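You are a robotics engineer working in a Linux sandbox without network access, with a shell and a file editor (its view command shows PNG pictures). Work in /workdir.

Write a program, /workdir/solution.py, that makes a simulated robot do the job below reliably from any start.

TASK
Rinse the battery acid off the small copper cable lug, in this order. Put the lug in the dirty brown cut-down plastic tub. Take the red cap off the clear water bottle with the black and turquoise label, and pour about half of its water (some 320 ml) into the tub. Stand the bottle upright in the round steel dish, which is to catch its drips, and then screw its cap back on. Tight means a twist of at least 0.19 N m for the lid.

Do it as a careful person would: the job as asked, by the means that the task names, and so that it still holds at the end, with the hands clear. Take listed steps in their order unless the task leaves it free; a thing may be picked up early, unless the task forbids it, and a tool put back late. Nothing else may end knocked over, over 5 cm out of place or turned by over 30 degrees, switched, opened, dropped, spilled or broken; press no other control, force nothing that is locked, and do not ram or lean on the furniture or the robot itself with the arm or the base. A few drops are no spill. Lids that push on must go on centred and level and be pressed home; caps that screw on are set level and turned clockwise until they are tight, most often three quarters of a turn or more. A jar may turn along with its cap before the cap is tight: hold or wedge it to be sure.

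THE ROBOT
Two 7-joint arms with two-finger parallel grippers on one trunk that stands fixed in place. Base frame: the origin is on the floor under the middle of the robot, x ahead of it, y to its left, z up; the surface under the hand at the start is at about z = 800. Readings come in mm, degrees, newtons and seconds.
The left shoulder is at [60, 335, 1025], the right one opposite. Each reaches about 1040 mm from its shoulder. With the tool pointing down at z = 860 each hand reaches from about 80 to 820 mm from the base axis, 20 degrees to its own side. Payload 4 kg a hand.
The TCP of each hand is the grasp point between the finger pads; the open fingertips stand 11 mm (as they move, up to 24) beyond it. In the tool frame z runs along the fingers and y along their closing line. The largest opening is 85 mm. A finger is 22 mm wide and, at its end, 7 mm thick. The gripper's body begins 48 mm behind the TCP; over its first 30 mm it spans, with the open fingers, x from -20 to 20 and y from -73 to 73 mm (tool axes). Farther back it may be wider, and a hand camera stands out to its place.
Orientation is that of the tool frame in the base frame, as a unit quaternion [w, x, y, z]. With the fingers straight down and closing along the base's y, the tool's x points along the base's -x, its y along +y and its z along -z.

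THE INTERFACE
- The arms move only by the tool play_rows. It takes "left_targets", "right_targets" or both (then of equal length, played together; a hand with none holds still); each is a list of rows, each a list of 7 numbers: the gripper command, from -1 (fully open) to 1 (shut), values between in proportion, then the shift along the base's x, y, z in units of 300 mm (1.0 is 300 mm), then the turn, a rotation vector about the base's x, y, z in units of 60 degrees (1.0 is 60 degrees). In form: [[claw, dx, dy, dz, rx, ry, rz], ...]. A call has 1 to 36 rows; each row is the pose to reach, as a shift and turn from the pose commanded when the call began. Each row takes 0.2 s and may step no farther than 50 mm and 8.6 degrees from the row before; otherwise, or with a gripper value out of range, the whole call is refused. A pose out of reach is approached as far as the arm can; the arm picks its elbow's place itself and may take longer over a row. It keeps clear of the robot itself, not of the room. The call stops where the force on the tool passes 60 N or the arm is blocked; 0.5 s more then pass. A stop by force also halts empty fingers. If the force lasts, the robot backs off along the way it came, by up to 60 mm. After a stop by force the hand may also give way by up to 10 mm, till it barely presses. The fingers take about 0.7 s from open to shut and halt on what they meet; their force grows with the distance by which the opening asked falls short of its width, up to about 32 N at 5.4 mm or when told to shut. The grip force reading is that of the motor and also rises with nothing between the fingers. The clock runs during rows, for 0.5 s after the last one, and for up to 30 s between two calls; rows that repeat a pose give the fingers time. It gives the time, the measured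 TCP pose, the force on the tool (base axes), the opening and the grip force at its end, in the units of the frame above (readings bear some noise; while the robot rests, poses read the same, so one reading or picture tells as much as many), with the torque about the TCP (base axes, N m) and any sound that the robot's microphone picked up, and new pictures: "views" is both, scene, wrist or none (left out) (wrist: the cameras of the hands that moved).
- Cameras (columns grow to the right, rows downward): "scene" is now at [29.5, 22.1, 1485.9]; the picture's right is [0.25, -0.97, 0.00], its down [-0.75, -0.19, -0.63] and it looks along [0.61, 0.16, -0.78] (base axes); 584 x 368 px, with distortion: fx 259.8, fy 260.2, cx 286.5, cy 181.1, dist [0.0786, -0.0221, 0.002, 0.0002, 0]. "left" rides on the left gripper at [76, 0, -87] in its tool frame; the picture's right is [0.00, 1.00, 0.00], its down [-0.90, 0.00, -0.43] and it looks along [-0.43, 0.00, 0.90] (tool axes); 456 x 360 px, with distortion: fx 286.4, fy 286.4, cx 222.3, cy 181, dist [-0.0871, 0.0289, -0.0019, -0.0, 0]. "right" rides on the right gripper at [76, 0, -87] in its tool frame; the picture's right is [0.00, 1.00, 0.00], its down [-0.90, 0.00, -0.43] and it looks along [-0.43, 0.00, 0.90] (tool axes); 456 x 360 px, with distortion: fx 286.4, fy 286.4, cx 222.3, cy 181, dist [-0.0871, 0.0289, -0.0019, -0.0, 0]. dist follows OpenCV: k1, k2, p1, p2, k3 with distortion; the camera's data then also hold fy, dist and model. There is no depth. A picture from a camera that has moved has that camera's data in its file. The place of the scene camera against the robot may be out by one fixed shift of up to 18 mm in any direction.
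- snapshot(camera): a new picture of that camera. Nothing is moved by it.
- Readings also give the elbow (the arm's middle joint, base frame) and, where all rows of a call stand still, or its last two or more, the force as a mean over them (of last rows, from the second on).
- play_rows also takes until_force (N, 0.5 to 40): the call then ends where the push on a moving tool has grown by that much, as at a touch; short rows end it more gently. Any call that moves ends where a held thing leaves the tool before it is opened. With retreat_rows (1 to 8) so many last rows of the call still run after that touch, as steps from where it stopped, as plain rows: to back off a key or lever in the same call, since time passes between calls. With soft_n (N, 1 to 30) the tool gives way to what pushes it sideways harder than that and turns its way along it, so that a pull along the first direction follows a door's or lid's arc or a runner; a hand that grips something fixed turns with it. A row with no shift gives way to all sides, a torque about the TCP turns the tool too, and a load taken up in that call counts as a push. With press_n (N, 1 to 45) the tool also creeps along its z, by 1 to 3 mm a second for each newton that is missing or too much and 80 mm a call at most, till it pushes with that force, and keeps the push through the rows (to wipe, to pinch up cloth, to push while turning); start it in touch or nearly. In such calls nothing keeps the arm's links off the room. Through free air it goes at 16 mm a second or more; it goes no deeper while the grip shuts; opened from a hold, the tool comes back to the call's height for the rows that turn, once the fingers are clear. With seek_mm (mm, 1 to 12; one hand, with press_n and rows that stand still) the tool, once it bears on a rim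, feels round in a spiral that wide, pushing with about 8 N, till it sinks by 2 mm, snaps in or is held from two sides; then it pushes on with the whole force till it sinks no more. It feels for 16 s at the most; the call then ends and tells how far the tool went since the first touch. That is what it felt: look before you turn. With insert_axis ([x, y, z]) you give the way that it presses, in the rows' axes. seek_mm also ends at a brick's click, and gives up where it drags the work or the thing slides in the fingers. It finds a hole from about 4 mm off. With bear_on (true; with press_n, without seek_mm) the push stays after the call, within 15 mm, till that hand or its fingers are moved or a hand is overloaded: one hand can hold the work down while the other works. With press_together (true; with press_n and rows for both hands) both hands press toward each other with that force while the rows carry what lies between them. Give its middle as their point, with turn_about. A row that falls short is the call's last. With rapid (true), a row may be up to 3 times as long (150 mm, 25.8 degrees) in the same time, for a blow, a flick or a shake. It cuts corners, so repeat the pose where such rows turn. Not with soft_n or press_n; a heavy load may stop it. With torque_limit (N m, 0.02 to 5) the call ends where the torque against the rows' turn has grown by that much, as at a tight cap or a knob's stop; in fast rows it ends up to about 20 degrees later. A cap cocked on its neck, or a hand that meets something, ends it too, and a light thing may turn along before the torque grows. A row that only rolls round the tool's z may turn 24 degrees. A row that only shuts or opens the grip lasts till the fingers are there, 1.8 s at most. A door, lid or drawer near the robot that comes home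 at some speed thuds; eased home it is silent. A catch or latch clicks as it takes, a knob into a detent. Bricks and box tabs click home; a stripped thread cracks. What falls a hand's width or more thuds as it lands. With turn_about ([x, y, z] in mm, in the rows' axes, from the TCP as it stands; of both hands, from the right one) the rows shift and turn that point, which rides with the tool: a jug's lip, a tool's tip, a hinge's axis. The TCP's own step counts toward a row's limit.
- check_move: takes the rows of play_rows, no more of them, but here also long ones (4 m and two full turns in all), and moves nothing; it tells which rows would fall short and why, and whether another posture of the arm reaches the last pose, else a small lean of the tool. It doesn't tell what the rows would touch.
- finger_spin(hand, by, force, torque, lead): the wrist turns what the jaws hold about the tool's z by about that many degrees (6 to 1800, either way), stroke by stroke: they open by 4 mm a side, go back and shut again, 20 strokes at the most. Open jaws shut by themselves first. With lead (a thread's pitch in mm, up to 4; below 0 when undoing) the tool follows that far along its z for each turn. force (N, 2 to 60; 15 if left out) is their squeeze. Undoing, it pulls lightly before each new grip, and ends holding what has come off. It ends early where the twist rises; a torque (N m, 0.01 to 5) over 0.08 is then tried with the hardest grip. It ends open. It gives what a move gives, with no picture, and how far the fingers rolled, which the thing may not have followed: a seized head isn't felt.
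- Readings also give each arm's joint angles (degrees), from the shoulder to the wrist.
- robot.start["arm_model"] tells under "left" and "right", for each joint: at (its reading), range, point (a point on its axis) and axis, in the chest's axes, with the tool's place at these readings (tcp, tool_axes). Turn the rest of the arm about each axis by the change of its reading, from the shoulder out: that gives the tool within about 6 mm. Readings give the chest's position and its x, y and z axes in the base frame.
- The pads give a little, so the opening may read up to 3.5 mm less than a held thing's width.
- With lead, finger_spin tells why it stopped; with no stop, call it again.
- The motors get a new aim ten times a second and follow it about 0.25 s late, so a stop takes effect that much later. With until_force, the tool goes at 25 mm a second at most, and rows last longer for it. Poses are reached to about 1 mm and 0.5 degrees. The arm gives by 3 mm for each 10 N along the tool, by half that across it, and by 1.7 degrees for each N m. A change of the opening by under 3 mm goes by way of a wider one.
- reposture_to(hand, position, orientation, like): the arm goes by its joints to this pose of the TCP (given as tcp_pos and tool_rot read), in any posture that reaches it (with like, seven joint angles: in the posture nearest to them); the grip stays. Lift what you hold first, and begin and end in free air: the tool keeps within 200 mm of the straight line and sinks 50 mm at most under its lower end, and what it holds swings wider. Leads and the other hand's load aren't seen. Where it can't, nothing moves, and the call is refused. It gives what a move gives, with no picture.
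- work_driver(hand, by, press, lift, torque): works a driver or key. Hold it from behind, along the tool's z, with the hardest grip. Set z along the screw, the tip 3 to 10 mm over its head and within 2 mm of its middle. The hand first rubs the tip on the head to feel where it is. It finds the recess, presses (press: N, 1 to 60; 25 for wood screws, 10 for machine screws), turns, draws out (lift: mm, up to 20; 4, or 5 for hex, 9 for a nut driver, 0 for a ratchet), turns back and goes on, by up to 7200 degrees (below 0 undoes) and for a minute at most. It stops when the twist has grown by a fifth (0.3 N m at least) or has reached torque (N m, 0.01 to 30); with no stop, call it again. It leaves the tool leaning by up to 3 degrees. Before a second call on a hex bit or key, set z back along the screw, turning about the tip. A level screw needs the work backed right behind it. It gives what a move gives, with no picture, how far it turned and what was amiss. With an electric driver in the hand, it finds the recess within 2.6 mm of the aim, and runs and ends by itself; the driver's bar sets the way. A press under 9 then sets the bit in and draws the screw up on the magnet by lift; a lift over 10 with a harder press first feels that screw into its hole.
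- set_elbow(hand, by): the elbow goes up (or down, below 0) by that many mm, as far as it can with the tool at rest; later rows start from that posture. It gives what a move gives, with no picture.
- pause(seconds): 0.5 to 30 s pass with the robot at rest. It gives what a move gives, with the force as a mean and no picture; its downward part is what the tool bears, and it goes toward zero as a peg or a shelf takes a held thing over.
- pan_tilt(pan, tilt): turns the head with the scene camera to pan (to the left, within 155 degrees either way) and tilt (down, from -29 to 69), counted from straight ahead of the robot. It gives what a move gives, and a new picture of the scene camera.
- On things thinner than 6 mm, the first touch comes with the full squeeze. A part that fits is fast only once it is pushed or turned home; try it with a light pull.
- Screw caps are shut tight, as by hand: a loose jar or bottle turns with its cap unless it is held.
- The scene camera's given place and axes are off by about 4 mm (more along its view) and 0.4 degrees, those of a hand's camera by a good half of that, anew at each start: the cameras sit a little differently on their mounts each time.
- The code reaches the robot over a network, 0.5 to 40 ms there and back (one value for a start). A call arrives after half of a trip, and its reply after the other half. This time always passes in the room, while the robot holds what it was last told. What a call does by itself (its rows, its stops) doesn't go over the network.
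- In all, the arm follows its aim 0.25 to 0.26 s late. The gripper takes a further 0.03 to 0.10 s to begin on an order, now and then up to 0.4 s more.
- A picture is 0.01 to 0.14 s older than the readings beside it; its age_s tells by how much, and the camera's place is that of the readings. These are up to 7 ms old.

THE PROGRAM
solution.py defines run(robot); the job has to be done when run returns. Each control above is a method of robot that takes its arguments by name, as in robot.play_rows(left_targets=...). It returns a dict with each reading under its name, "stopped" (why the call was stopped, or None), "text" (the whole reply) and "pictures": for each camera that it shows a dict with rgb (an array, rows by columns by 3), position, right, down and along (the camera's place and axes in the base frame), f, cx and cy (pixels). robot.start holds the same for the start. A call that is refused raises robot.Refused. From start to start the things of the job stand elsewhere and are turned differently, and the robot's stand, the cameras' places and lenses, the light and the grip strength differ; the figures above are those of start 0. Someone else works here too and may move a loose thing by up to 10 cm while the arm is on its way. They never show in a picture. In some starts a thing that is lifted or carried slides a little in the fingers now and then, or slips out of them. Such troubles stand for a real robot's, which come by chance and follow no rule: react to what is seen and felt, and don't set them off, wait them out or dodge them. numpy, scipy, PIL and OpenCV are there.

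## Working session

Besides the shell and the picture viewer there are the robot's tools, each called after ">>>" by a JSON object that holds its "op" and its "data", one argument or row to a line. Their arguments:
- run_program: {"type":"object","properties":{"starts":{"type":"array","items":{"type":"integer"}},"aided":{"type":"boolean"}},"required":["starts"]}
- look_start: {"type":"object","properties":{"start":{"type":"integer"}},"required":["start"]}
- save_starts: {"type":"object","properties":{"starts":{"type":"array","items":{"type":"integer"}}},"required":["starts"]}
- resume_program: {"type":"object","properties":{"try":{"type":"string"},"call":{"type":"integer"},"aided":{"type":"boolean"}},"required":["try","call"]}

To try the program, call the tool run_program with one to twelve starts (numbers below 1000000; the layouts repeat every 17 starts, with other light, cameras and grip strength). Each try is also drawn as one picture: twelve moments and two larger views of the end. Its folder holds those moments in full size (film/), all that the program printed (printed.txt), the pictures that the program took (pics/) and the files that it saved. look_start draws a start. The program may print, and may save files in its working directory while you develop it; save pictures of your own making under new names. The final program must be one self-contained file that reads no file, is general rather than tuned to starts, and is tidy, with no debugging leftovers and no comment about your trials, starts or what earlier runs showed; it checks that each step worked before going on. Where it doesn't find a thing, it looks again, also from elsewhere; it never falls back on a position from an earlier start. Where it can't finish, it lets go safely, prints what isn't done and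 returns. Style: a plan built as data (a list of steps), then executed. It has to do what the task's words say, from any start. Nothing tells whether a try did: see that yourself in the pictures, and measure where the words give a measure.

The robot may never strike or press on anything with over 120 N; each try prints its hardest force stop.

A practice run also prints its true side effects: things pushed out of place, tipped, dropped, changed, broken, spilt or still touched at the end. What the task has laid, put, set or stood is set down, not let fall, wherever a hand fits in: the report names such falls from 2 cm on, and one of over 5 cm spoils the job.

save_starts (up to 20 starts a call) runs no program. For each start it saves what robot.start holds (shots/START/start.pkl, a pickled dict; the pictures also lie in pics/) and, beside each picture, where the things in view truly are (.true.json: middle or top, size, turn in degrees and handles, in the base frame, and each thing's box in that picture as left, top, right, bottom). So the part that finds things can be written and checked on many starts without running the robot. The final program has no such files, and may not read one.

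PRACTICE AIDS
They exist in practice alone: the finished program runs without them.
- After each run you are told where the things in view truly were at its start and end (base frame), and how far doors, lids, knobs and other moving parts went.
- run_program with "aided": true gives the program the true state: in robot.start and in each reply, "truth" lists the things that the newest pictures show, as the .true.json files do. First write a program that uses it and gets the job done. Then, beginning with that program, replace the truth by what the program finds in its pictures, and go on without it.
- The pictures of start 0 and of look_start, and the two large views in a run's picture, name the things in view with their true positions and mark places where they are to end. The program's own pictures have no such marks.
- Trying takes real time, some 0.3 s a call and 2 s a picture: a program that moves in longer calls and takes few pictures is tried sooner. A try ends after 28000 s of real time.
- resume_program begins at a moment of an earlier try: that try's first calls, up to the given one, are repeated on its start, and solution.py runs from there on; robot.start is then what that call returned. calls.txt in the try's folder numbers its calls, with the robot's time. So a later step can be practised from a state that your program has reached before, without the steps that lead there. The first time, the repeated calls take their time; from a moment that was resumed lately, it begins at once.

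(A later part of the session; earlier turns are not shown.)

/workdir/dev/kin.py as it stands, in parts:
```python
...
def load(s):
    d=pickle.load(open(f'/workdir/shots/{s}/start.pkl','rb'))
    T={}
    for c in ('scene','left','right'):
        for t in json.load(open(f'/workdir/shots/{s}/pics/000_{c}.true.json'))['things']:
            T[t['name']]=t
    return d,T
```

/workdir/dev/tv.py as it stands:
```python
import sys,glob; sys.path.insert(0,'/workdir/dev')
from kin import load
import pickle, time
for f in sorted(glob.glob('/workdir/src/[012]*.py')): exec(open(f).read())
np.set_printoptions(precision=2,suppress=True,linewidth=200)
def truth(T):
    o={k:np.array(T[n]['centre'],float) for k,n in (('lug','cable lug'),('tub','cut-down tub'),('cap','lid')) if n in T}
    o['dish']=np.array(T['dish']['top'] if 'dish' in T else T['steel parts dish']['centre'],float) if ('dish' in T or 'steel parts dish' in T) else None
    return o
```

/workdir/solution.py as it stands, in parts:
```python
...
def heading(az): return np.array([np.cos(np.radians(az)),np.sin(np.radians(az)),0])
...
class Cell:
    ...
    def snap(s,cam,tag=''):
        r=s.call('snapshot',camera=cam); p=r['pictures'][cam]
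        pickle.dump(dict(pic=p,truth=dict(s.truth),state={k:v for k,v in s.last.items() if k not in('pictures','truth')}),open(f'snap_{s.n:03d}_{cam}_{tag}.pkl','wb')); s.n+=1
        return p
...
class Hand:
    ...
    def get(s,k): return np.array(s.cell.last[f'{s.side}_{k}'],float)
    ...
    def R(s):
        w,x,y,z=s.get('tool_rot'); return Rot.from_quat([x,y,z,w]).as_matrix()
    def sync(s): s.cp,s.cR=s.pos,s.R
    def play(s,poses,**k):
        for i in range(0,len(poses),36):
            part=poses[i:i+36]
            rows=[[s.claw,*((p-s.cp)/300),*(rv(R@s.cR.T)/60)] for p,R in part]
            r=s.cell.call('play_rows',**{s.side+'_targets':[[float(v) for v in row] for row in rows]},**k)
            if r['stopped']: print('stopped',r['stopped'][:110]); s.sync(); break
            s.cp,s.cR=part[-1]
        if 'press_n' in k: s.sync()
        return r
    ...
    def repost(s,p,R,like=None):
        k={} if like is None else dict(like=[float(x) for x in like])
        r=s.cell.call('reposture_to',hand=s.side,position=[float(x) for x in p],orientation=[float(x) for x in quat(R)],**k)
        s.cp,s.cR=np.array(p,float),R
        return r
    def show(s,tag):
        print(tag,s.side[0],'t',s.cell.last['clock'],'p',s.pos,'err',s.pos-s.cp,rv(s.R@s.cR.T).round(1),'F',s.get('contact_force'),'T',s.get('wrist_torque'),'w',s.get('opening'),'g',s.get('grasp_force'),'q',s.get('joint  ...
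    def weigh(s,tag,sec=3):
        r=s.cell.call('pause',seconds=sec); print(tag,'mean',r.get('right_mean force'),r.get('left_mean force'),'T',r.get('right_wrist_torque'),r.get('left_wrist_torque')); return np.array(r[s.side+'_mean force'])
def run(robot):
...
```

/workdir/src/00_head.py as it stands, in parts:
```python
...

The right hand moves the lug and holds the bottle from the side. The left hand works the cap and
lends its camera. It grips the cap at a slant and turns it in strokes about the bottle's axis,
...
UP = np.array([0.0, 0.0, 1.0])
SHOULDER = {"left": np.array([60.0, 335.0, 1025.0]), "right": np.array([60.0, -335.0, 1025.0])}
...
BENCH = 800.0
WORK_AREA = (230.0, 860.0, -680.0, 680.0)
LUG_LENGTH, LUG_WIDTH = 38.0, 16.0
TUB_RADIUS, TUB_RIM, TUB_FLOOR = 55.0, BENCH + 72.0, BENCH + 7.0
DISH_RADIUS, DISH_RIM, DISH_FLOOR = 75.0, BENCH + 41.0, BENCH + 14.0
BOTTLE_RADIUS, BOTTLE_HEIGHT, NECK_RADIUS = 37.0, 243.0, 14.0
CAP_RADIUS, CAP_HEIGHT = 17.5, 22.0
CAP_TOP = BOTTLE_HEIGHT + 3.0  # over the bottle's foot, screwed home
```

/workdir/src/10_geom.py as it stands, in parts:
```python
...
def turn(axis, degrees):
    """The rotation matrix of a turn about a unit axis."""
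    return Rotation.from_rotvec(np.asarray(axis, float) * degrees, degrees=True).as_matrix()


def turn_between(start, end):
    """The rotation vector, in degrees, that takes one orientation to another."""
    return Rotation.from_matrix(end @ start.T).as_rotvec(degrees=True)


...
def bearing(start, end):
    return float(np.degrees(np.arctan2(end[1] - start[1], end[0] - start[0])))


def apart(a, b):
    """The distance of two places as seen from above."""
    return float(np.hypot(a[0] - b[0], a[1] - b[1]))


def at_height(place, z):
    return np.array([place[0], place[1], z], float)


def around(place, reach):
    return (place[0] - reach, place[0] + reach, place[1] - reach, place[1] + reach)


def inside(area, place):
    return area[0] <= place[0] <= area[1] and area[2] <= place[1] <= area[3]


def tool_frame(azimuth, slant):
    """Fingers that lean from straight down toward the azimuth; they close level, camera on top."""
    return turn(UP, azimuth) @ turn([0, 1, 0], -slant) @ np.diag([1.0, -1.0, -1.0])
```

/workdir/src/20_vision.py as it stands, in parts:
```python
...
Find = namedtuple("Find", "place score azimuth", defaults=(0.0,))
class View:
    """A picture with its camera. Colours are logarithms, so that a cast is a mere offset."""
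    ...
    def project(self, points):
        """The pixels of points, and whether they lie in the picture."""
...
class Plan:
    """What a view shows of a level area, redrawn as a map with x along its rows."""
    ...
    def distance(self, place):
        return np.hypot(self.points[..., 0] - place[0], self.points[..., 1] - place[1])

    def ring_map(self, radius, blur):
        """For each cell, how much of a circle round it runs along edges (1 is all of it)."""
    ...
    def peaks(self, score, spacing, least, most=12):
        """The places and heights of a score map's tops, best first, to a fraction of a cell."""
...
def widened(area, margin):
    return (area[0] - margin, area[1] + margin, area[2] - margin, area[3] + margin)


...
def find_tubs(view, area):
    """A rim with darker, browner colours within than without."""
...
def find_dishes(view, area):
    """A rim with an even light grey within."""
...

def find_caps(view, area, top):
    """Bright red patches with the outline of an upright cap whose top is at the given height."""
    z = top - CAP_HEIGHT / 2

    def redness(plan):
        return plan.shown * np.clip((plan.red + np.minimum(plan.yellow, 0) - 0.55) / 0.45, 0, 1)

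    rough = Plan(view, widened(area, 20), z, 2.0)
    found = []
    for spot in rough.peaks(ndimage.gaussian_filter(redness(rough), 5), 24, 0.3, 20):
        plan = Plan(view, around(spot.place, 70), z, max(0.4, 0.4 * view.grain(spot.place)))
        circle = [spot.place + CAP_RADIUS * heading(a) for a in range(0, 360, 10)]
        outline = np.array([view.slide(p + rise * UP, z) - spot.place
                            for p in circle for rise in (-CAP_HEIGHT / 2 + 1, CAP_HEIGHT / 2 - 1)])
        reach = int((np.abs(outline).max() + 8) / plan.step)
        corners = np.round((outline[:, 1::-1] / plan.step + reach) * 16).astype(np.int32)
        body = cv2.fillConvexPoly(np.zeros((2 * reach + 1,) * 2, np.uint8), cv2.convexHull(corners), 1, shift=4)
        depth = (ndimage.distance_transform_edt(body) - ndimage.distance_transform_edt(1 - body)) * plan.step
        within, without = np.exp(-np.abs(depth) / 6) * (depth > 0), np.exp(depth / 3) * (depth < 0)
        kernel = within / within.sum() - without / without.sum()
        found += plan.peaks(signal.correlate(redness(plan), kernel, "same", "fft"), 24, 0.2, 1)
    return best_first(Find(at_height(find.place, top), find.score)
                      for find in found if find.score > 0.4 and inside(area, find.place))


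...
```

View /workdir/runs/004_start0/film.png

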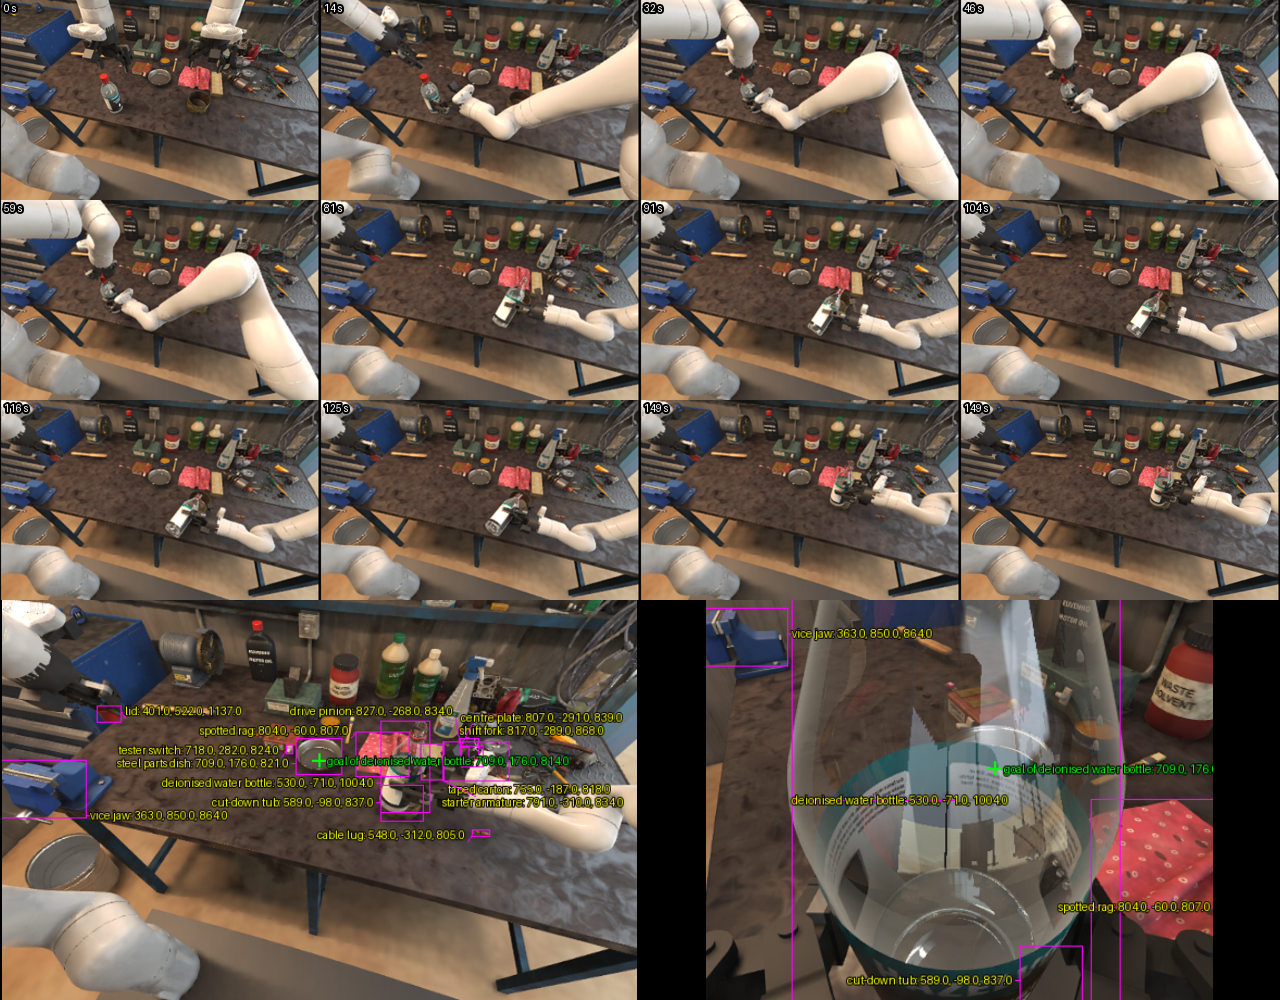

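```bash
cd /workdir; cat >> src/20_vision.py <<'E'


def find_mouths(view, area, z):
    """The open neck from above: the rings of its lip and, lower down, of its red collar."""
    score = 0
    for depth, radius in ((0, NECK_RADIUS - 2.5), (0, NECK_RADIUS), (CAP_HEIGHT, CAP_RADIUS)):
        plan = Plan(view, widened(area, 25), z - depth, 0.4)
        score = score + plan.ring_map(radius, 0.7) / 3
    return [Find(at_height(find.place, z), find.score)
            for find in plan.peaks(score, 10, 0.3) if inside(area, find.place)]


Thing = namedtuple("Thing", "name finder radius top widths")
LUG = Thing("lug", find_lugs, LUG_LENGTH / 2, BENCH + 10, (5, 20))
TUB = Thing("tub", find_tubs, TUB_RADIUS + 2, TUB_RIM + 2, None)
DISH = Thing("dish", find_dishes, DISH_RADIUS, DISH_RIM, None)
BOTTLE = Thing("bottle", find_bottles, BOTTLE_RADIUS, BENCH + CAP_TOP, (60, 78))
CAP = Thing("cap", lambda view, area: find_caps(view, area, BENCH + CAP_TOP), CAP_RADIUS, BENCH + CAP_TOP, (31, 39))
E
cat > src/30_hand.py <<'E'


# --------------------------------------------------------------------------------------- hands

Pose = namedtuple("Pose", "position frame")


class Trouble(Exception):
    """Something did not go as planned; another try may mend it."""


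def between(start, end, share):
    twist = Rotation.from_rotvec(turn_between(start.frame, end.frame) * share, degrees=True)
    return Pose(start.position + (end.position - start.position) * share, twist.as_matrix() @ start.frame)


def shifted(pose, shift):
    return Pose(pose.position + shift, pose.frame)


def raised(pose, z):
    return Pose(at_height(pose.position, z), pose.frame)


def drawn_back(pose, length):
    return shifted(pose, -length * pose.frame[:, 2])


class Hand:
    """An arm with its gripper and camera; `aim` is the pose that it was last told to take."""

    def __init__(self, cell, side):
        self.cell, self.side, self.shoulder = cell, side, SHOULDER[side]
        self.aim, self.claw = self.pose, -1.0
        self.load = None
        self.posture = None
        self.camera_shift = np.zeros(3)

    def read(self, name):
        return np.array(self.cell.readings[f"{self.side}_{name}"], float)

    @property
    def pose(self):
        w, x, y, z = self.read("tool_rot")
        return Pose(self.read("tcp_pos"), Rotation.from_quat([x, y, z, w]).as_matrix())

    def reaches(self, pose):
        return WRIST_RANGE[0] <= np.linalg.norm(drawn_back(pose, WRIST).position - self.shoulder) <= WRIST_RANGE[1]

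    def look(self):
        view = View(self.cell.call("snapshot", camera=self.side)["pictures"][self.side])
        view.position += self.pose.frame @ self.camera_shift
        return view

    def weigh(self, seconds):
        """The grams that the hand bears."""
        self.cell.call("pause", seconds=seconds)
        self.check_load()
        return float(-self.read("mean force")[2] / 0.00981)

    def check_load(self):
        if self.load and self.read("opening") < 0.6 * self.load.widths[0]:
            lost, self.load = self.load, None
            raise Trouble(f"the {lost.name} slipped out of the fingers")

    def play(self, poses, **guards):
        """Goes through poses, and tells whether one of the guards of play_rows ended that early."""
        for first in range(0, len(poses), 36):
            part = poses[first:first + 36]
            rows = np.array([[self.claw, *(pose.position - self.aim.position) / 300,
                              *turn_between(self.aim.frame, pose.frame) / 60] for pose in part])
            stopped = self.cell.call("play_rows", **{f"{self.side}_targets": rows.tolist()}, **guards)["stopped"]
            missed = np.linalg.norm(self.pose.position - part[-1].position)
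            self.aim = self.pose if stopped or missed > 5 else part[-1]
            self.check_load()
            if stopped and guards:
                return True
            if stopped or (missed > 15 and not guards):
                raise Trouble(f"the {self.side} hand did not get there: {stopped or 'it fell short'}")
        return False

    def path(self, goal, mm, degrees, eased=False):
        """The rows of a straight way, with steps no longer than those given."""
        steps = max(np.linalg.norm(goal.position - self.aim.position) / mm,
                    np.linalg.norm(turn_between(self.aim.frame, goal.frame)) / degrees, 1)
        shares = np.linspace(0, 1, int(np.ceil(steps * (1.5 if eased else 1))) + 1)[1:]
        return [between(self.aim, goal, s * s * (3 - 2 * s) if eased else s) for s in shares]

    def move(self, goal, pace=1.0):
        self.play(self.path(goal, 45 * pace, 8 * pace, eased=True))

    def trim(self, goal):
        """Moves, and then takes out what the reading is still off by."""
        self.move(goal, 0.5)
        error = goal.position - self.pose.position
        if np.linalg.norm(error) > 0.8:
            self.move(shifted(self.aim, error))

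    def feel(self, goal, newtons=4):
        """Moves slowly, and tells whether a touch ended the move."""
        return self.play(self.path(goal, 4, 2), until_force=newtons)

    def reposture(self, posture, goal):
        x, y, z, w = Rotation.from_matrix(goal.frame).as_quat().tolist()
        stopped = self.cell.call("reposture_to", hand=self.side, position=goal.position.tolist(),
                                 orientation=[w, x, y, z], like=POSTURES[posture])["stopped"]
        self.aim, self.posture = self.pose, None if stopped else posture
        if stopped:
            raise Trouble(f"the {self.side} arm did not change its posture: {stopped}")

    def open(self, width):
        self.load, self.claw = None, 1 - 2 * width / FULL_OPENING
        self.play([self.aim])

    def grasp(self, thing):
        self.open(0)
        if not thing.widths[0] <= self.read("opening") <= thing.widths[1]:
            raise Trouble(f"the fingers shut to {self.read('opening'):.0f} mm, which is not the {thing.name}")
        self.load = thing


class Cell:
    """The robot, and what is known of the things and of the job so far."""

    def __init__(self, robot):
        self.robot, self.readings = robot, dict(robot.start)
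        self.left, self.right = Hand(self, "left"), Hand(self, "right")
        self.places = {}
        self.bottle_home = None
        self.full_weight, self.poured, self.tilt = None, 0.0, FIRST_TILT
        self.turned = 0.0

    def call(self, control, **arguments):
        try:
            reply = getattr(self.robot, control)(**arguments)
        except self.robot.Refused as refusal:
            raise Trouble(f"{control} was refused: {refusal}") from refusal
        self.readings.update(reply)
        return reply

    def clearance(self, pose, spared=()):
        """How far a hand at this pose keeps from the things that stand on the bench."""
        hull = pose.position + HAND_HULL @ pose.frame.T
        return min((np.maximum(np.linalg.norm((hull - place)[:, :2], axis=1) - thing.radius, hull[:, 2] - thing.top).min()
                    for thing, place in self.places.items() if thing in (TUB, DISH, BOTTLE) and thing not in spared),
                   default=np.inf)


# ---------------------------------------------------------------------------- looking for things

def rest_pose(hand):
    side = np.sign(hand.shoulder[1])
    return Pose(np.array([400.0, 500.0 * side, LOOKOUT[hand.side]]), tool_frame(25 * side, CAP_SLANT))


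def rise(hand):
    """Goes straight up to where the hand passes over everything on the bench."""
    if hand.aim.position[2] < OVERHEAD - 3:
        hand.move(raised(hand.aim, OVERHEAD))


def travel(cell, hand, goal):
    """Goes straight to a pose where that way is clear, else over the top of everything."""
    if min(cell.clearance(pose) for pose in hand.path(goal, 15, 10)) < 8:
        rise(hand)
        hand.move(raised(goal, max(goal.position[2], OVERHEAD)))
    hand.move(goal)


def lookout(hand, place, aside):
    """A pose from which the hand's camera looks down at a place, `aside` to the left of it."""
    azimuth = bearing(hand.shoulder, place)
    spot = at_height(place, LOOKOUT[hand.side]) - 50 * heading(azimuth) + aside * heading(azimuth + 90)
    azimuth = bearing(hand.shoulder, spot)
    pose = Pose(spot, tool_frame(azimuth, CAP_SLANT))
    while not hand.reaches(pose) and apart(pose.position, hand.shoulder) > 300:
        pose = shifted(pose, -10 * heading(azimuth))
    return pose


def guesses(cell, hand, thing):
    """Where to look: where the thing was, where the head sees its like, then all over the bench."""
    if thing in cell.places:
        yield cell.places[thing]
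    hand.move(rest_pose(hand))
    for pan in (20, -20):
        view = View(cell.call("pan_tilt", pan=pan, tilt=52)["pictures"]["scene"])
        yield from (find.place for find in thing.finder(view, WORK_AREA)[:2])
    side = np.sign(hand.shoulder[1])
    for y in (220, 0, 440, -220, -440):
        yield from (np.array([x, y * side, BENCH]) for x in (680, 430))


def spot(cell, hand, thing, guess, reach, finder=None):
    """Looks for a thing near a guess, from where the hand is, and notes its place."""
    finds = (finder or thing.finder)(hand.look(), around(guess, reach))
    if not finds:
        return None
    find = max(finds, key=lambda find: find.score - apart(find.place, guess) / 1000)
    cell.places[thing] = find.place
    return find


def locate(cell, hand, thing, aside=0.0, finder=None):
    """Finds a thing with a hand's camera, wherever it is."""
    rise(hand)
    for guess in guesses(cell, hand, thing):
        hand.move(lookout(hand, guess, aside))
        find = spot(cell, hand, thing, guess, 150, finder)
        if find:
            return find
    raise Trouble(f"the {thing.name} is nowhere to be seen")


def first_fit(cell, hand, poses, spared=()):
    """The first of some poses that the hand reaches without brushing anything."""
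    for pose in poses:
        if hand.reaches(pose) and cell.clearance(pose, spared) > 6:
            return pose
    raise Trouble(f"the {hand.side} hand has no room or reach to work there")
E
cat >> src/00_head.py <<'E'

# The hands. The hull is made of boxes in the tool frame: x from, x to, half of y, z from, z to.
FULL_OPENING, FINGERTIP = 85.0, 26.0
WRIST, WRIST_RANGE = 310.0, (330.0, 705.0)
HAND_HULL = np.array([(x, y, z) for x0, x1, half, z0, z1 in ((-11, 11, 25, -25, 22), (-20, 20, 58, -80, -25),
                                                             (45, 100, 30, -115, -65), (-50, 115, 60, -160, -115),
                                                             (-50, 50, 50, -310, -160))
                      for x in np.linspace(x0, x1, 5) for y in np.linspace(-half, half, 5)
                      for z in np.linspace(z0, z1, 4)])
POSTURES = {"from above": [0, 20, 0, 80, 0, 60, 0], "from the side": [30, 55, -35, 100, 10, -40, 30]}
OVERHEAD = BENCH + 300.0
LOOKOUT = {"left": BENCH + 400.0, "right": OVERHEAD}

# The grips: how far the fingers lean from straight down, and where the TCP is.
BOTTLE_SLANT, BOTTLE_GRIP = 72.0, 105.0  # over the bottle's foot
CAP_SLANT, CAP_GRIP = 30.0, 4.0  # over the cap's top
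LUG_GAPE, CAP_GAPE = 32.0, 50.0

# The pour, in grams and degrees of the bottle's tilt, and the thread.
DOSE, DOSE_MARGIN = 320.0, 25.0
FIRST_TILT, LAST_TILT = 84.0, 100.0
THREAD_LEAD = 0.014  # mm a degree
TIGHT = 0.4  # N m
E
cat > src/40_steps.py <<'E'


# ------------------------------------------------------------------------------------ the survey

def survey(cell):
    view = View(cell.robot.start["pictures"]["scene"])
    for thing in (LUG, TUB, BOTTLE, DISH):
        for find in thing.finder(view, WORK_AREA)[:1]:
            cell.places.setdefault(thing, find.place)
    for hand in (cell.left, cell.right):
        if hand.posture is None:
            hand.reposture("from above", raised(rest_pose(hand), LOOKOUT["left"]))
    for hand, things in ((cell.left, (BOTTLE, DISH)), (cell.right, (LUG, TUB))):
        for thing in things:
            if thing not in cell.places:
                locate(cell, hand, thing)
                hand.move(rest_pose(hand))


def all_are_found(cell):
    return all(thing in cell.places for thing in (LUG, TUB, BOTTLE, DISH))


# --------------------------------------------------------------------------------------- the lug

def fingertips_at(place, azimuth, slant):
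    frame = tool_frame(azimuth, slant)
    return Pose(place - FINGERTIP * frame[:, 2] + 11 * np.sin(np.radians(slant)) * UP, frame)


def lug_grip(cell, lug):
    """Fingers across the lug's middle, as upright as the reach and the neighbours allow."""
    hand = cell.right
    ahead = bearing(hand.shoulder, lug.place)
    off = (lug.azimuth - ahead + 90) % 180 - 90
    azimuths = [ahead + off] + [ahead + off - 180 * np.sign(off)] * bool(abs(off) > 40)
    return first_fit(cell, hand, [fingertips_at(at_height(lug.place, BENCH + 1.5), azimuth + askew, slant)
                                  for askew in (0, 20, -20) for slant in (0, 15, -15, 30) for azimuth in azimuths])


def pick_up_lug(cell):
    hand = cell.right
    rise(hand)
    hand.open(LUG_GAPE)
    lug = locate(cell, hand, LUG)
    spot(cell, hand, TUB, cell.places[TUB], 150)
    for _ in range(4):
        travel(cell, hand, shifted(lug_grip(cell, lug), 58 * UP))
        guess = lug.place
        lug = spot(cell, hand, LUG, guess, 110) or locate(cell, hand, LUG)
        if apart(lug.place, guess) < 10 and hand.aim.position[2] < OVERHEAD - 50:
            break
    else:
        raise Trouble("the lug does not stay where it is seen")
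    grip = lug_grip(cell, lug)
    travel(cell, hand, shifted(grip, 20 * UP))
    hand.feel(grip, 6)
    hand.grasp(LUG)
    hand.move(shifted(hand.aim, 98 * UP), 0.5)


def place_in_tub(cell, hand):
    tub = cell.places[TUB]
    ahead = bearing(hand.shoulder, tub)
    return first_fit(cell, hand, [fingertips_at(at_height(tub, TUB_FLOOR), ahead + off, slant)
                                  for slant in (0, 15) for off in (0, -30, 30, -60, 60, -90, 90)], spared=[TUB])


def put_lug_in_tub(cell):
    hand = cell.right
    if hand.load is not LUG:
        pick_up_lug(cell)
    for _ in range(4):
        travel(cell, hand, shifted(place_in_tub(cell, hand), 92 * UP))
        guess = cell.places[TUB]
        tub = spot(cell, hand, TUB, guess, 110) or locate(cell, hand, TUB)
        if apart(tub.place, guess) < 10 and hand.aim.position[2] < OVERHEAD - 50:
            break
    else:
        raise Trouble("the tub does not stay where it is seen")
    floor = place_in_tub(cell, hand)
    hand.move(shifted(floor, 75 * UP))
    hand.feel(floor)
    down = hand.pose.position[2] < floor.position[2] + 12
    if down:
        hand.open(float(hand.read("opening")) + 7)  # any wider, and the knuckles wedge in the tub
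    hand.move(shifted(floor, 92 * UP), 0.4)
    if not down:
        raise Trouble("the hand met something over the tub's floor")


def lug_is_in_tub(cell):
    hand = cell.right
    hand.open(LUG_GAPE)
    hand.move(shifted(hand.aim, 40 * UP))
    view = hand.look()
    for tub in find_tubs(view, around(cell.places[TUB], 110))[:1]:
        cell.places[TUB] = tub.place
        return shows_copper(view, at_height(tub.place, TUB_FLOOR + 4), TUB_RADIUS - 8)
    return False


# ------------------------------------------------------------------------- the bottle and its cap

def cap_pose(cell, place, z, off=0.0):
    """The left hand on a cap's axis, turned `off` from the line that runs out from its shoulder."""
    return Pose(at_height(place, z), tool_frame(bearing(cell.left.shoulder, place) + off, CAP_SLANT))


def stroke_span(cell, place, z):
    """How far the left hand can swing round a cap to either side."""
    for span in (50, 40, 30, 20):
        if cell.left.reaches(cap_pose(cell, place, z, span)):
            return span
    raise Trouble("the cap is out of the left hand's reach")


def centre_on_cap(cell):
    """Looks at the cap from two sides, which gives its place and the error of the camera's own."""
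    hand = cell.left
    locate(cell, hand, BOTTLE, finder=CAP.finder)
    place, frames, seen = cell.places[BOTTLE], [], []
    span = stroke_span(cell, place, OVERHEAD + 10)
    for off in (span, -span):
        hand.move(cap_pose(cell, place, OVERHEAD + 10, off))
        if not spot(cell, hand, BOTTLE, place, 25, CAP.finder):
            raise Trouble("the cap is not where it was")
        frames.append(hand.pose.frame)
        seen.append(cell.places[BOTTLE])
    shift = np.linalg.lstsq((frames[0] - frames[1])[:2], (seen[1] - seen[0])[:2], rcond=0.1)[0]
    if np.linalg.norm(hand.camera_shift + shift) > 10:
        raise Trouble("the cap is not where it was")
    hand.camera_shift += shift
    cell.places[BOTTLE] = seen[1] + frames[1] @ shift


def bottle_grip(cell, place, foot, azimuth, lead_in=0.0):
    """The right hand's side grip on a bottle, from as near to the given azimuth as is in reach."""
    for off in (0, 10, -10, 20, -20, 30, -30, 40, -40):
        grip = Pose(at_height(place, foot + BOTTLE_GRIP), tool_frame(azimuth + off, BOTTLE_SLANT))
        if all(cell.right.reaches(pose) for pose in (grip, shifted(grip, 90 * UP), drawn_back(grip, lead_in))):
            return grip
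    raise Trouble("the bottle is out of the right hand's reach")


def hold_bottle(cell):
    left, right = cell.left, cell.right
    right.open(FULL_OPENING)
    if right.posture == "from the side":
        right.move(drawn_back(right.aim, 110), 0.5)
    rise(right)
    staging = np.array([450.0, min(-200.0, cell.places[BOTTLE][1] - 330), OVERHEAD])
    if right.posture == "from the side":
        right.move(Pose(staging, tool_frame(90, BOTTLE_SLANT)))
    else:
        right.move(Pose(staging, right.aim.frame))
        right.reposture("from the side", Pose(staging, tool_frame(90, BOTTLE_SLANT)))
    left.open(FULL_OPENING)
    centre_on_cap(cell)
    place = cell.places[BOTTLE]
    grip = bottle_grip(cell, place, BENCH, 70, lead_in=170)
    for way_left in (170, 110, 65, 0):
        right.trim(drawn_back(grip, way_left))
        if not spot(cell, left, BOTTLE, place, 5, CAP.finder):
            raise Trouble("the bottle is not where it was")
    right.grasp(BOTTLE)
    cell.bottle_home = right.aim


def bottle_is_held(cell):
    return cell.right.load is BOTTLE and spot(cell, cell.left, BOTTLE, cell.right.pose.position, 8, CAP.finder)


def unscrew_cap(cell):
    hand, place, z = cell.left, cell.places[BOTTLE], BENCH + CAP_TOP + CAP_GRIP
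    span = stroke_span(cell, place, z)
    hand.open(CAP_GAPE)
    hand.move(cap_pose(cell, place, z + 25, -span))
    for turned in range(0, 900, 2 * span):
        hand.trim(cap_pose(cell, place, z + THREAD_LEAD * min(turned, 300), -span))
        hand.grasp(CAP)
        end = cap_pose(cell, place, z + THREAD_LEAD * min(turned + 2 * span, 300), span)
        hand.play(hand.path(end, 4, 7))
        if turned + 2 * span >= 280:
            if not hand.feel(shifted(end, 22 * UP)):
                hand.move(shifted(end, 50 * UP))
                return
            hand.move(end)
        hand.open(CAP_GAPE)
    raise Trouble("the cap does not come off")


def cap_is_off(cell):
    return cell.left.load is CAP and cell.left.pose.position[2] > BENCH + CAP_TOP + CAP_HEIGHT + 20


# -------------------------------------------------------------------------------------- the pour

def pour_pose(tub, azimuth, tilt):
    """The right hand's pose, with the bottle rolled about the azimuth and its lip over the tub."""
    way = heading(azimuth - 90)
    if tilt == 0:
        return Pose(at_height(tub - 140 * way, CARRY), tool_frame(azimuth, BOTTLE_SLANT))
    roll = turn(heading(azimuth), tilt)
    foot_below_lip = BOTTLE_HEIGHT * np.cos(np.radians(tilt)) + 23 * np.sin(np.radians(tilt))
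    lip = at_height(tub - 12 * way, max(TUB_RIM + 40, BENCH + 50 + foot_below_lip))
    return Pose(lip - roll @ ((BOTTLE_HEIGHT - BOTTLE_GRIP) * UP + 13 * way), roll @ tool_frame(azimuth, BOTTLE_SLANT))


def pour_azimuth(cell):
    tub = cell.places[TUB]
    for azimuth in (70, 80, 60, 90, 50, 100, 110, 120, 130):
        if all(cell.right.reaches(pour_pose(tub, azimuth, tilt)) for tilt in (0, 60, 90)):
            return azimuth
    raise Trouble("the tub is out of the right hand's reach")


def tilt_through(hand, tub, azimuth, start, end, step):
    tilts = np.linspace(start, end, int(np.ceil(abs(end - start) / step)) + 1)[1:]
    hand.play([pour_pose(tub, azimuth, tilt) for tilt in tilts])


def pour(cell):
    left, right = cell.left, cell.right
    if cell.full_weight is None:
        left.move(raised(left.aim, LOOKOUT["left"]))
        left.move(rest_pose(left))
        right.move(raised(right.aim, CARRY), 0.4)
        cell.full_weight = right.weigh(5)
        del cell.places[BOTTLE]
    right.move(pour_pose(cell.places[TUB], pour_azimuth(cell), 0), 0.6)
    tub = locate(cell, left, TUB, aside=130).place
    azimuth = pour_azimuth(cell)
    right.move(pour_pose(tub, azimuth, 0), 0.6)
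    try:
        right.move(pour_pose(tub, azimuth, 60), 0.6)
        if not spot(cell, left, TUB, tub, 8):
            raise Trouble("the tub is not where it was")
        tilt_through(right, tub, azimuth, 60, cell.tilt - 8, 2)
        tilt_through(right, tub, azimuth, cell.tilt - 8, cell.tilt, 0.7)
        while cell.tilt < LAST_TILT:
            missing = DOSE - 25 - (cell.full_weight - right.weigh(1.5))
            print("tilt", cell.tilt, "missing", round(missing))
            if missing < 0:
                break
            step = float(np.clip(missing / 70, 0.3, 1.5))
            tilt_through(right, tub, azimuth, cell.tilt, cell.tilt + step, 0.7)
            cell.tilt += step
        tilt_through(right, tub, azimuth, cell.tilt, 60, 3)
    finally:
        right.move(pour_pose(tub, azimuth, 0), 0.6)


def enough_is_poured(cell):
    cell.poured = cell.full_weight - cell.right.weigh(5)
    print(f"About {cell.poured:.0f} ml are in the tub.")
    return cell.poured > DOSE - DOSE_MARGIN


# -------------------------------------------------------------------------------------- the dish

def stand_bottle_in_dish(cell):
    left, right = cell.left, cell.right
    dish = locate(cell, left, DISH, aside=130).place
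    stand = bottle_grip(cell, dish, DISH_FLOOR, bearing(right.shoulder, dish) + 20, lead_in=110)
    right.move(raised(stand, CARRY), 0.6)
    right.move(shifted(stand, 45 * UP), 0.5)
    if not spot(cell, left, DISH, dish, 10):
        right.move(raised(stand, CARRY), 0.5)
        right.move(drawn_back(right.aim, 150), 0.6)
        raise Trouble("the dish is not where it was")
    right.feel(shifted(stand, -15 * UP), 3.5)
    if abs(right.pose.position[2] - stand.position[2] - 3) > 15:
        right.move(raised(stand, CARRY), 0.5)
        right.move(drawn_back(right.aim, 150), 0.6)
        raise Trouble("the bottle's foot did not come down on the dish's floor")
    right.open(FULL_OPENING)
    right.trim(stand)
    right.grasp(BOTTLE)
    cell.places[BOTTLE] = right.pose.position


def bottle_is_in_dish(cell):
    return spot(cell, cell.left, DISH, cell.places[BOTTLE], 22)


def set_cap_on_neck(cell):
    hand, z = cell.left, DISH_FLOOR + BOTTLE_HEIGHT
    seated = z + 7 + CAP_GRIP
    over = cap_pose(cell, cell.places[BOTTLE], seated + 30)
    beside = shifted(over, -38 * heading(bearing(hand.shoulder, over.position)))
    if hand.aim.position[2] > seated + 60:
        hand.move(shifted(beside, 60 * UP))
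    hand.move(beside, 0.5)
    view, tcp = hand.look(), hand.pose.position
    mouths = find_mouths(view, around(over.position, 15), z)
    caps = find_caps(view, around(tcp, 15), tcp[2] - CAP_GRIP)
    print("mouths", mouths[:2], "caps", caps[:1], "tcp", tcp, "kin", over.position)
    if not mouths or not caps:
        raise Trouble("the bottle's mouth or the cap does not show")
    cell.places[BOTTLE] = mouths[0].place
    over = Pose(at_height(mouths[0].place + tcp - caps[0].place, seated + 24), over.frame)
    hand.trim(over)
    hand.feel(raised(hand.aim, seated - 8))
    print("touch", hand.pose.position, over.position)
    if hand.pose.position[2] > seated + 6:
        hand.play([hand.aim] * 3, press_n=6, seek_mm=6, insert_axis=[0, 0, -1])
        print("seek", hand.pose.position)
    if hand.pose.position[2] > seated + 6:
        hand.move(raised(hand.aim, seated + 30), 0.5)
        raise Trouble("the cap does not go over the neck")
    hand.open(CAP_GAPE)


def cap_sits_on_neck(cell):
    top = DISH_FLOOR + BOTTLE_HEIGHT + 7
    return spot(cell, cell.left, BOTTLE, cell.places[BOTTLE], 4, lambda view, area: find_caps(view, area, top))


def screw_cap_tight(cell):
    hand, place, z = cell.left, cell.places[BOTTLE], DISH_FLOOR + BOTTLE_HEIGHT + 7 + CAP_GRIP
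    span = stroke_span(cell, place, z)
    while cell.turned < 720:
        hand.open(CAP_GAPE)
        hand.trim(cap_pose(cell, place, z - THREAD_LEAD * min(cell.turned, 270), span))
        hand.grasp(CAP)
        start = hand.aim
        end = cap_pose(cell, place, z - THREAD_LEAD * min(cell.turned + 2 * span, 270), -span)
        snug = hand.play(hand.path(end, 4, 6), torque_limit=0.25)
        cell.turned -= turn_between(start.frame, hand.pose.frame)[2]
        print("turned", cell.turned, snug, hand.read("wrist_torque"))
        if snug:
            break
    for _ in range(12):
        if hand.read("wrist_torque")[2] > TIGHT:
            break
        hand.move(Pose(hand.aim.position, turn(UP, -2) @ hand.aim.frame))
        print("   ", hand.read("wrist_torque"))


def cap_is_tight(cell):
    return cell.turned > 180 and cell.left.read("wrist_torque")[2] > 0.25


def clear_hands(cell):
    left, right = cell.left, cell.right
    left.open(CAP_GAPE + 10)
    rise(left)
    right.open(FULL_OPENING)
    right.move(drawn_back(right.aim, 110), 0.4)
    right.move(shifted(right.aim, 60 * UP))
    left.move(lookout(left, cell.places[BOTTLE], 0))


def all_is_in_place(cell):
    view = cell.left.look()
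    caps = find_caps(view, around(cell.places[BOTTLE], 15), DISH_FLOOR + CAP_TOP)
    return bool(caps and find_dishes(view, around(caps[0].place, 30)))
E
cat > src/50_plan.py <<'E'


# -------------------------------------------------------------------------------------- the plan

Step = namedtuple("Step", "goal act check tries")

PLAN = [
    Step("find the lug, the tub, the bottle and the dish", survey, all_are_found, 2),
    Step("put the lug in the tub", put_lug_in_tub, lug_is_in_tub, 6),
    Step("take hold of the bottle", hold_bottle, bottle_is_held, 4),
    Step("take the cap off", unscrew_cap, cap_is_off, 2),
    Step("pour half of the water into the tub", pour, enough_is_poured, 5),
    Step("stand the bottle in the dish", stand_bottle_in_dish, bottle_is_in_dish, 4),
    Step("set the cap on the neck", set_cap_on_neck, cap_sits_on_neck, 4),
    Step("screw the cap tight", screw_cap_tight, cap_is_tight, 2),
    Step("take the hands away", clear_hands, all_is_in_place, 1),
]


def carry_out(cell, step):
    for _ in range(step.tries):
        try:
            step.act(cell)
            if step.check(cell):
                return True
            print(f"Tried to {step.goal}, but the check failed.")
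        except Trouble as trouble:
            print(f"Tried to {step.goal}, but {trouble}.")
    return False


def run(robot):
    cell = Cell(robot)
    for done, step in enumerate(PLAN):
        if not carry_out(cell, step):
            print("Not done: " + "; ".join(step.goal for step in PLAN[done:]) + ".")
            return
    print("The job is done.")
E
sed -i 's/^LUG_GAPE, CAP_GAPE = 32.0, 50.0/LUG_GAPE, CAP_GAPE = 32.0, 50.0\nCARRY = TUB_RIM + BOTTLE_GRIP + 28.0  # the TCP'"'"'s height, with the bottle'"'"'s foot over tub and dish/' src/00_head.py
python3 - <<'E'
import re
p='/workdir/src/20_vision.py'; s=open(p).read()
s=s.replace('''def find_caps(view, area, top):''','''def shows_copper(view, place, reach):
    """Whether a lug's worth of something redder and lighter than its ground lies near a place."""
    plan = Plan(view, around(place, reach), place[2], 0.8)
    near = plan.shown & (plan.distance(place) < reach)
    copper = ndimage.gaussian_filter(plan.red + 0.3 * plan.light, 1.0)
    area = np.sum(near & (copper > np.median(copper[near]) + 0.15)) * plan.step ** 2
    print("copper area", area)
    return area > 60


def find_caps(view, area, top):''')
open(p,'w').write(s)
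E
cat > dev/shim.py <<'E'


# ---- DEV SHIM (never part of the final program)
import pickle as _pk, time as _tm, traceback as _tb
np.set_printoptions(precision=1, suppress=True, linewidth=200)
_S = dict(n=0, truth={}, log=open('log.txt', 'w'), step='')
_NAMES = {'cable lug': 'lug', 'cut-down tub': 'tub', 'deionised water bottle': 'bottle', 'lid': 'lid', 'steel parts dish': 'dish', 'dish': 'dishtop'}
_print = print
def _log(*a):
    _print(*a, file=_S['log']); _S['log'].flush()
def print(*a):
    _log('##', *a); _print(*a)
def _truth(reply):
    fresh = {}
    for th in reply.get('truth') or []:
        if th['name'] in _NAMES:
            fresh[_NAMES[th['name']]] = {k: v for k, v in th.items() if k not in ('name', 'size', 'box')}
    _S['truth'].update(fresh)
    return fresh
_call = Cell.call
def _logged(self, control, **k):
    try:
        r = _call(self, control, **k)
    except Trouble as e:
        _log('REFUSED', e); raise
    fresh = _truth(r)
    side = k.get('hand') or k.get('camera') or ('left' if 'left_targets' in k else 'right')
    extra = {a: b for a, b in k.items() if not a.endswith('targets') and a not in ('position', 'orientation', 'like', 'hand', 'camera')}
    rows = k.get(side + '_targets')
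    R = self.readings
    if control in ('snapshot', 'pan_tilt'):
        cam = k.get('camera', 'scene')
        _pk.dump(dict(pic=r['pictures'][cam], truth=fresh, step=_S['step'], shift=getattr(self, cam).camera_shift.copy() if cam != 'scene' else None, state={a: b for a, b in R.items() if a not in ('pictures', 'truth', 'arm_model')}), open(f"snap_{_S['n']:03d}_{cam}_{_S['step']}.pkl", 'wb'))
        _log(f"{R['clock']:6.1f} snap {_S['n']} {cam}", '; '.join(f"{n} {np.array(t.get('centre', t.get('top')))} y{t.get('yaw')} t{t.get('tilt')}" for n, t in fresh.items() if n != 'dishtop'))
        _S['n'] += 1
    else:
        g = lambda n: np.array(R[f'{side}_{n}'])
        _log(f"{R['clock']:6.1f} {control[:6]} {side[0]} {len(rows) if rows else ''} {extra or ''} p{g('tcp_pos')} w{g('opening')} F{g('contact_force')} T{np.round(g('wrist_torque'), 2).tolist()} q{g('joint angles').round().astype(int)}")
    for l in r.get('text', '').split('\n'):
        if l and not l.startswith(('left', 'right', 'clock', 'chest', 'head', 'taken')): _log('      >', l[:260])
    return r
Cell.call = _logged
_spot = spot
def spot(cell, hand, thing, guess, reach, finder=None):
    f = _spot(cell, hand, thing, guess, reach, finder)
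    t = _S['truth'].get({'bottle': 'lid', 'cap': 'lid'}.get(thing.name, thing.name))
    _log('      spot', thing.name, f and (f.place, round(f.score, 2), round(f.azimuth)), 'ERR', f and t and f.place[:2] - t['centre'][:2], 'shift', hand.camera_shift)
    return f
_carry = carry_out
def carry_out(cell, step):
    _S['step'] = step.act.__name__[:10]; _log('=====', step.goal)
    ok = _carry(cell, step)
    _print(f"[{cell.readings['clock']:.0f}s/{_tm.time() - _S['t0']:.0f}] {step.act.__name__} {ok}")
    return ok
_run = run
def run(robot):
    _S['t0'] = _tm.time(); _log(_truth(robot.start))
    try:
        _run(robot)
    except Exception:
        _log(_tb.format_exc()); raise
E
cat > mk.sh <<'E'
#!/bin/bash
# ./mk.sh dev  -> solution.py with the logging shim;  ./mk.sh -> clean solution.py
cd /workdir; cat src/*.py > solution.py; [ "$1" = dev ] && cat dev/shim.py >> solution.py; [ -n "$2" ] && cat $2 >> solution.py
python3 -m py_compile solution.py && python3 -c "
import importlib.util,os,tempfile; os.chdir(tempfile.mkdtemp()); s=importlib.util.spec_from_file_location('s','/workdir/solution.py'); m=importlib.util.module_from_spec(s); s.loader.exec_module(m); print('ok')"; rm -rf __pycache__
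E
chmod +x mk.sh; ./mk.sh dev
cat > /tmp/a.py <<'E'
exec(open('/workdir/dev/tv.py').read())
for f in sorted(glob.glob('/workdir/runs/005*/snap*mouth*')):
    d=pickle.load(open(f,'rb')); v=View(d['pic']); b=np.array(d['truth']['deionised water bottle']['centre']); tcp=np.array(d['state']['left_tcp_pos'])
    m=find_mouths(v,around(b,15),1057); c=find_caps(v,around(tcp,15),tcp[2]-4)
    print(f[-40:],[(x.place[:2]-b[:2],round(x.score,2)) for x in m],[(x.place-tcp,round(x.score,2)) for x in c])
E
python3 /tmp/a.py
```

```text
ok
ns/005_start12/snap_011_left_mouth45.pkl [(array([-3.6 , -0.89]), 0.65)] [(array([-1.78, -4.34, -4.  ]), 0.53)]
ns/005_start12/snap_012_left_mouth28.pkl [(array([-4.19, -0.44]), 0.7)] [(array([-2.27, -4.22, -4.  ]), 0.53)]
uns/005_start4/snap_011_left_mouth45.pkl [(array([-0.5 ,  1.49]), 0.65)] [(array([-2.26, -0.79, -4.  ]), 0.63)]
uns/005_start4/snap_012_left_mouth28.pkl [(array([-0.74,  1.81]), 0.65)] [(array([-2.43, -0.82, -4.  ]), 0.62)]
```

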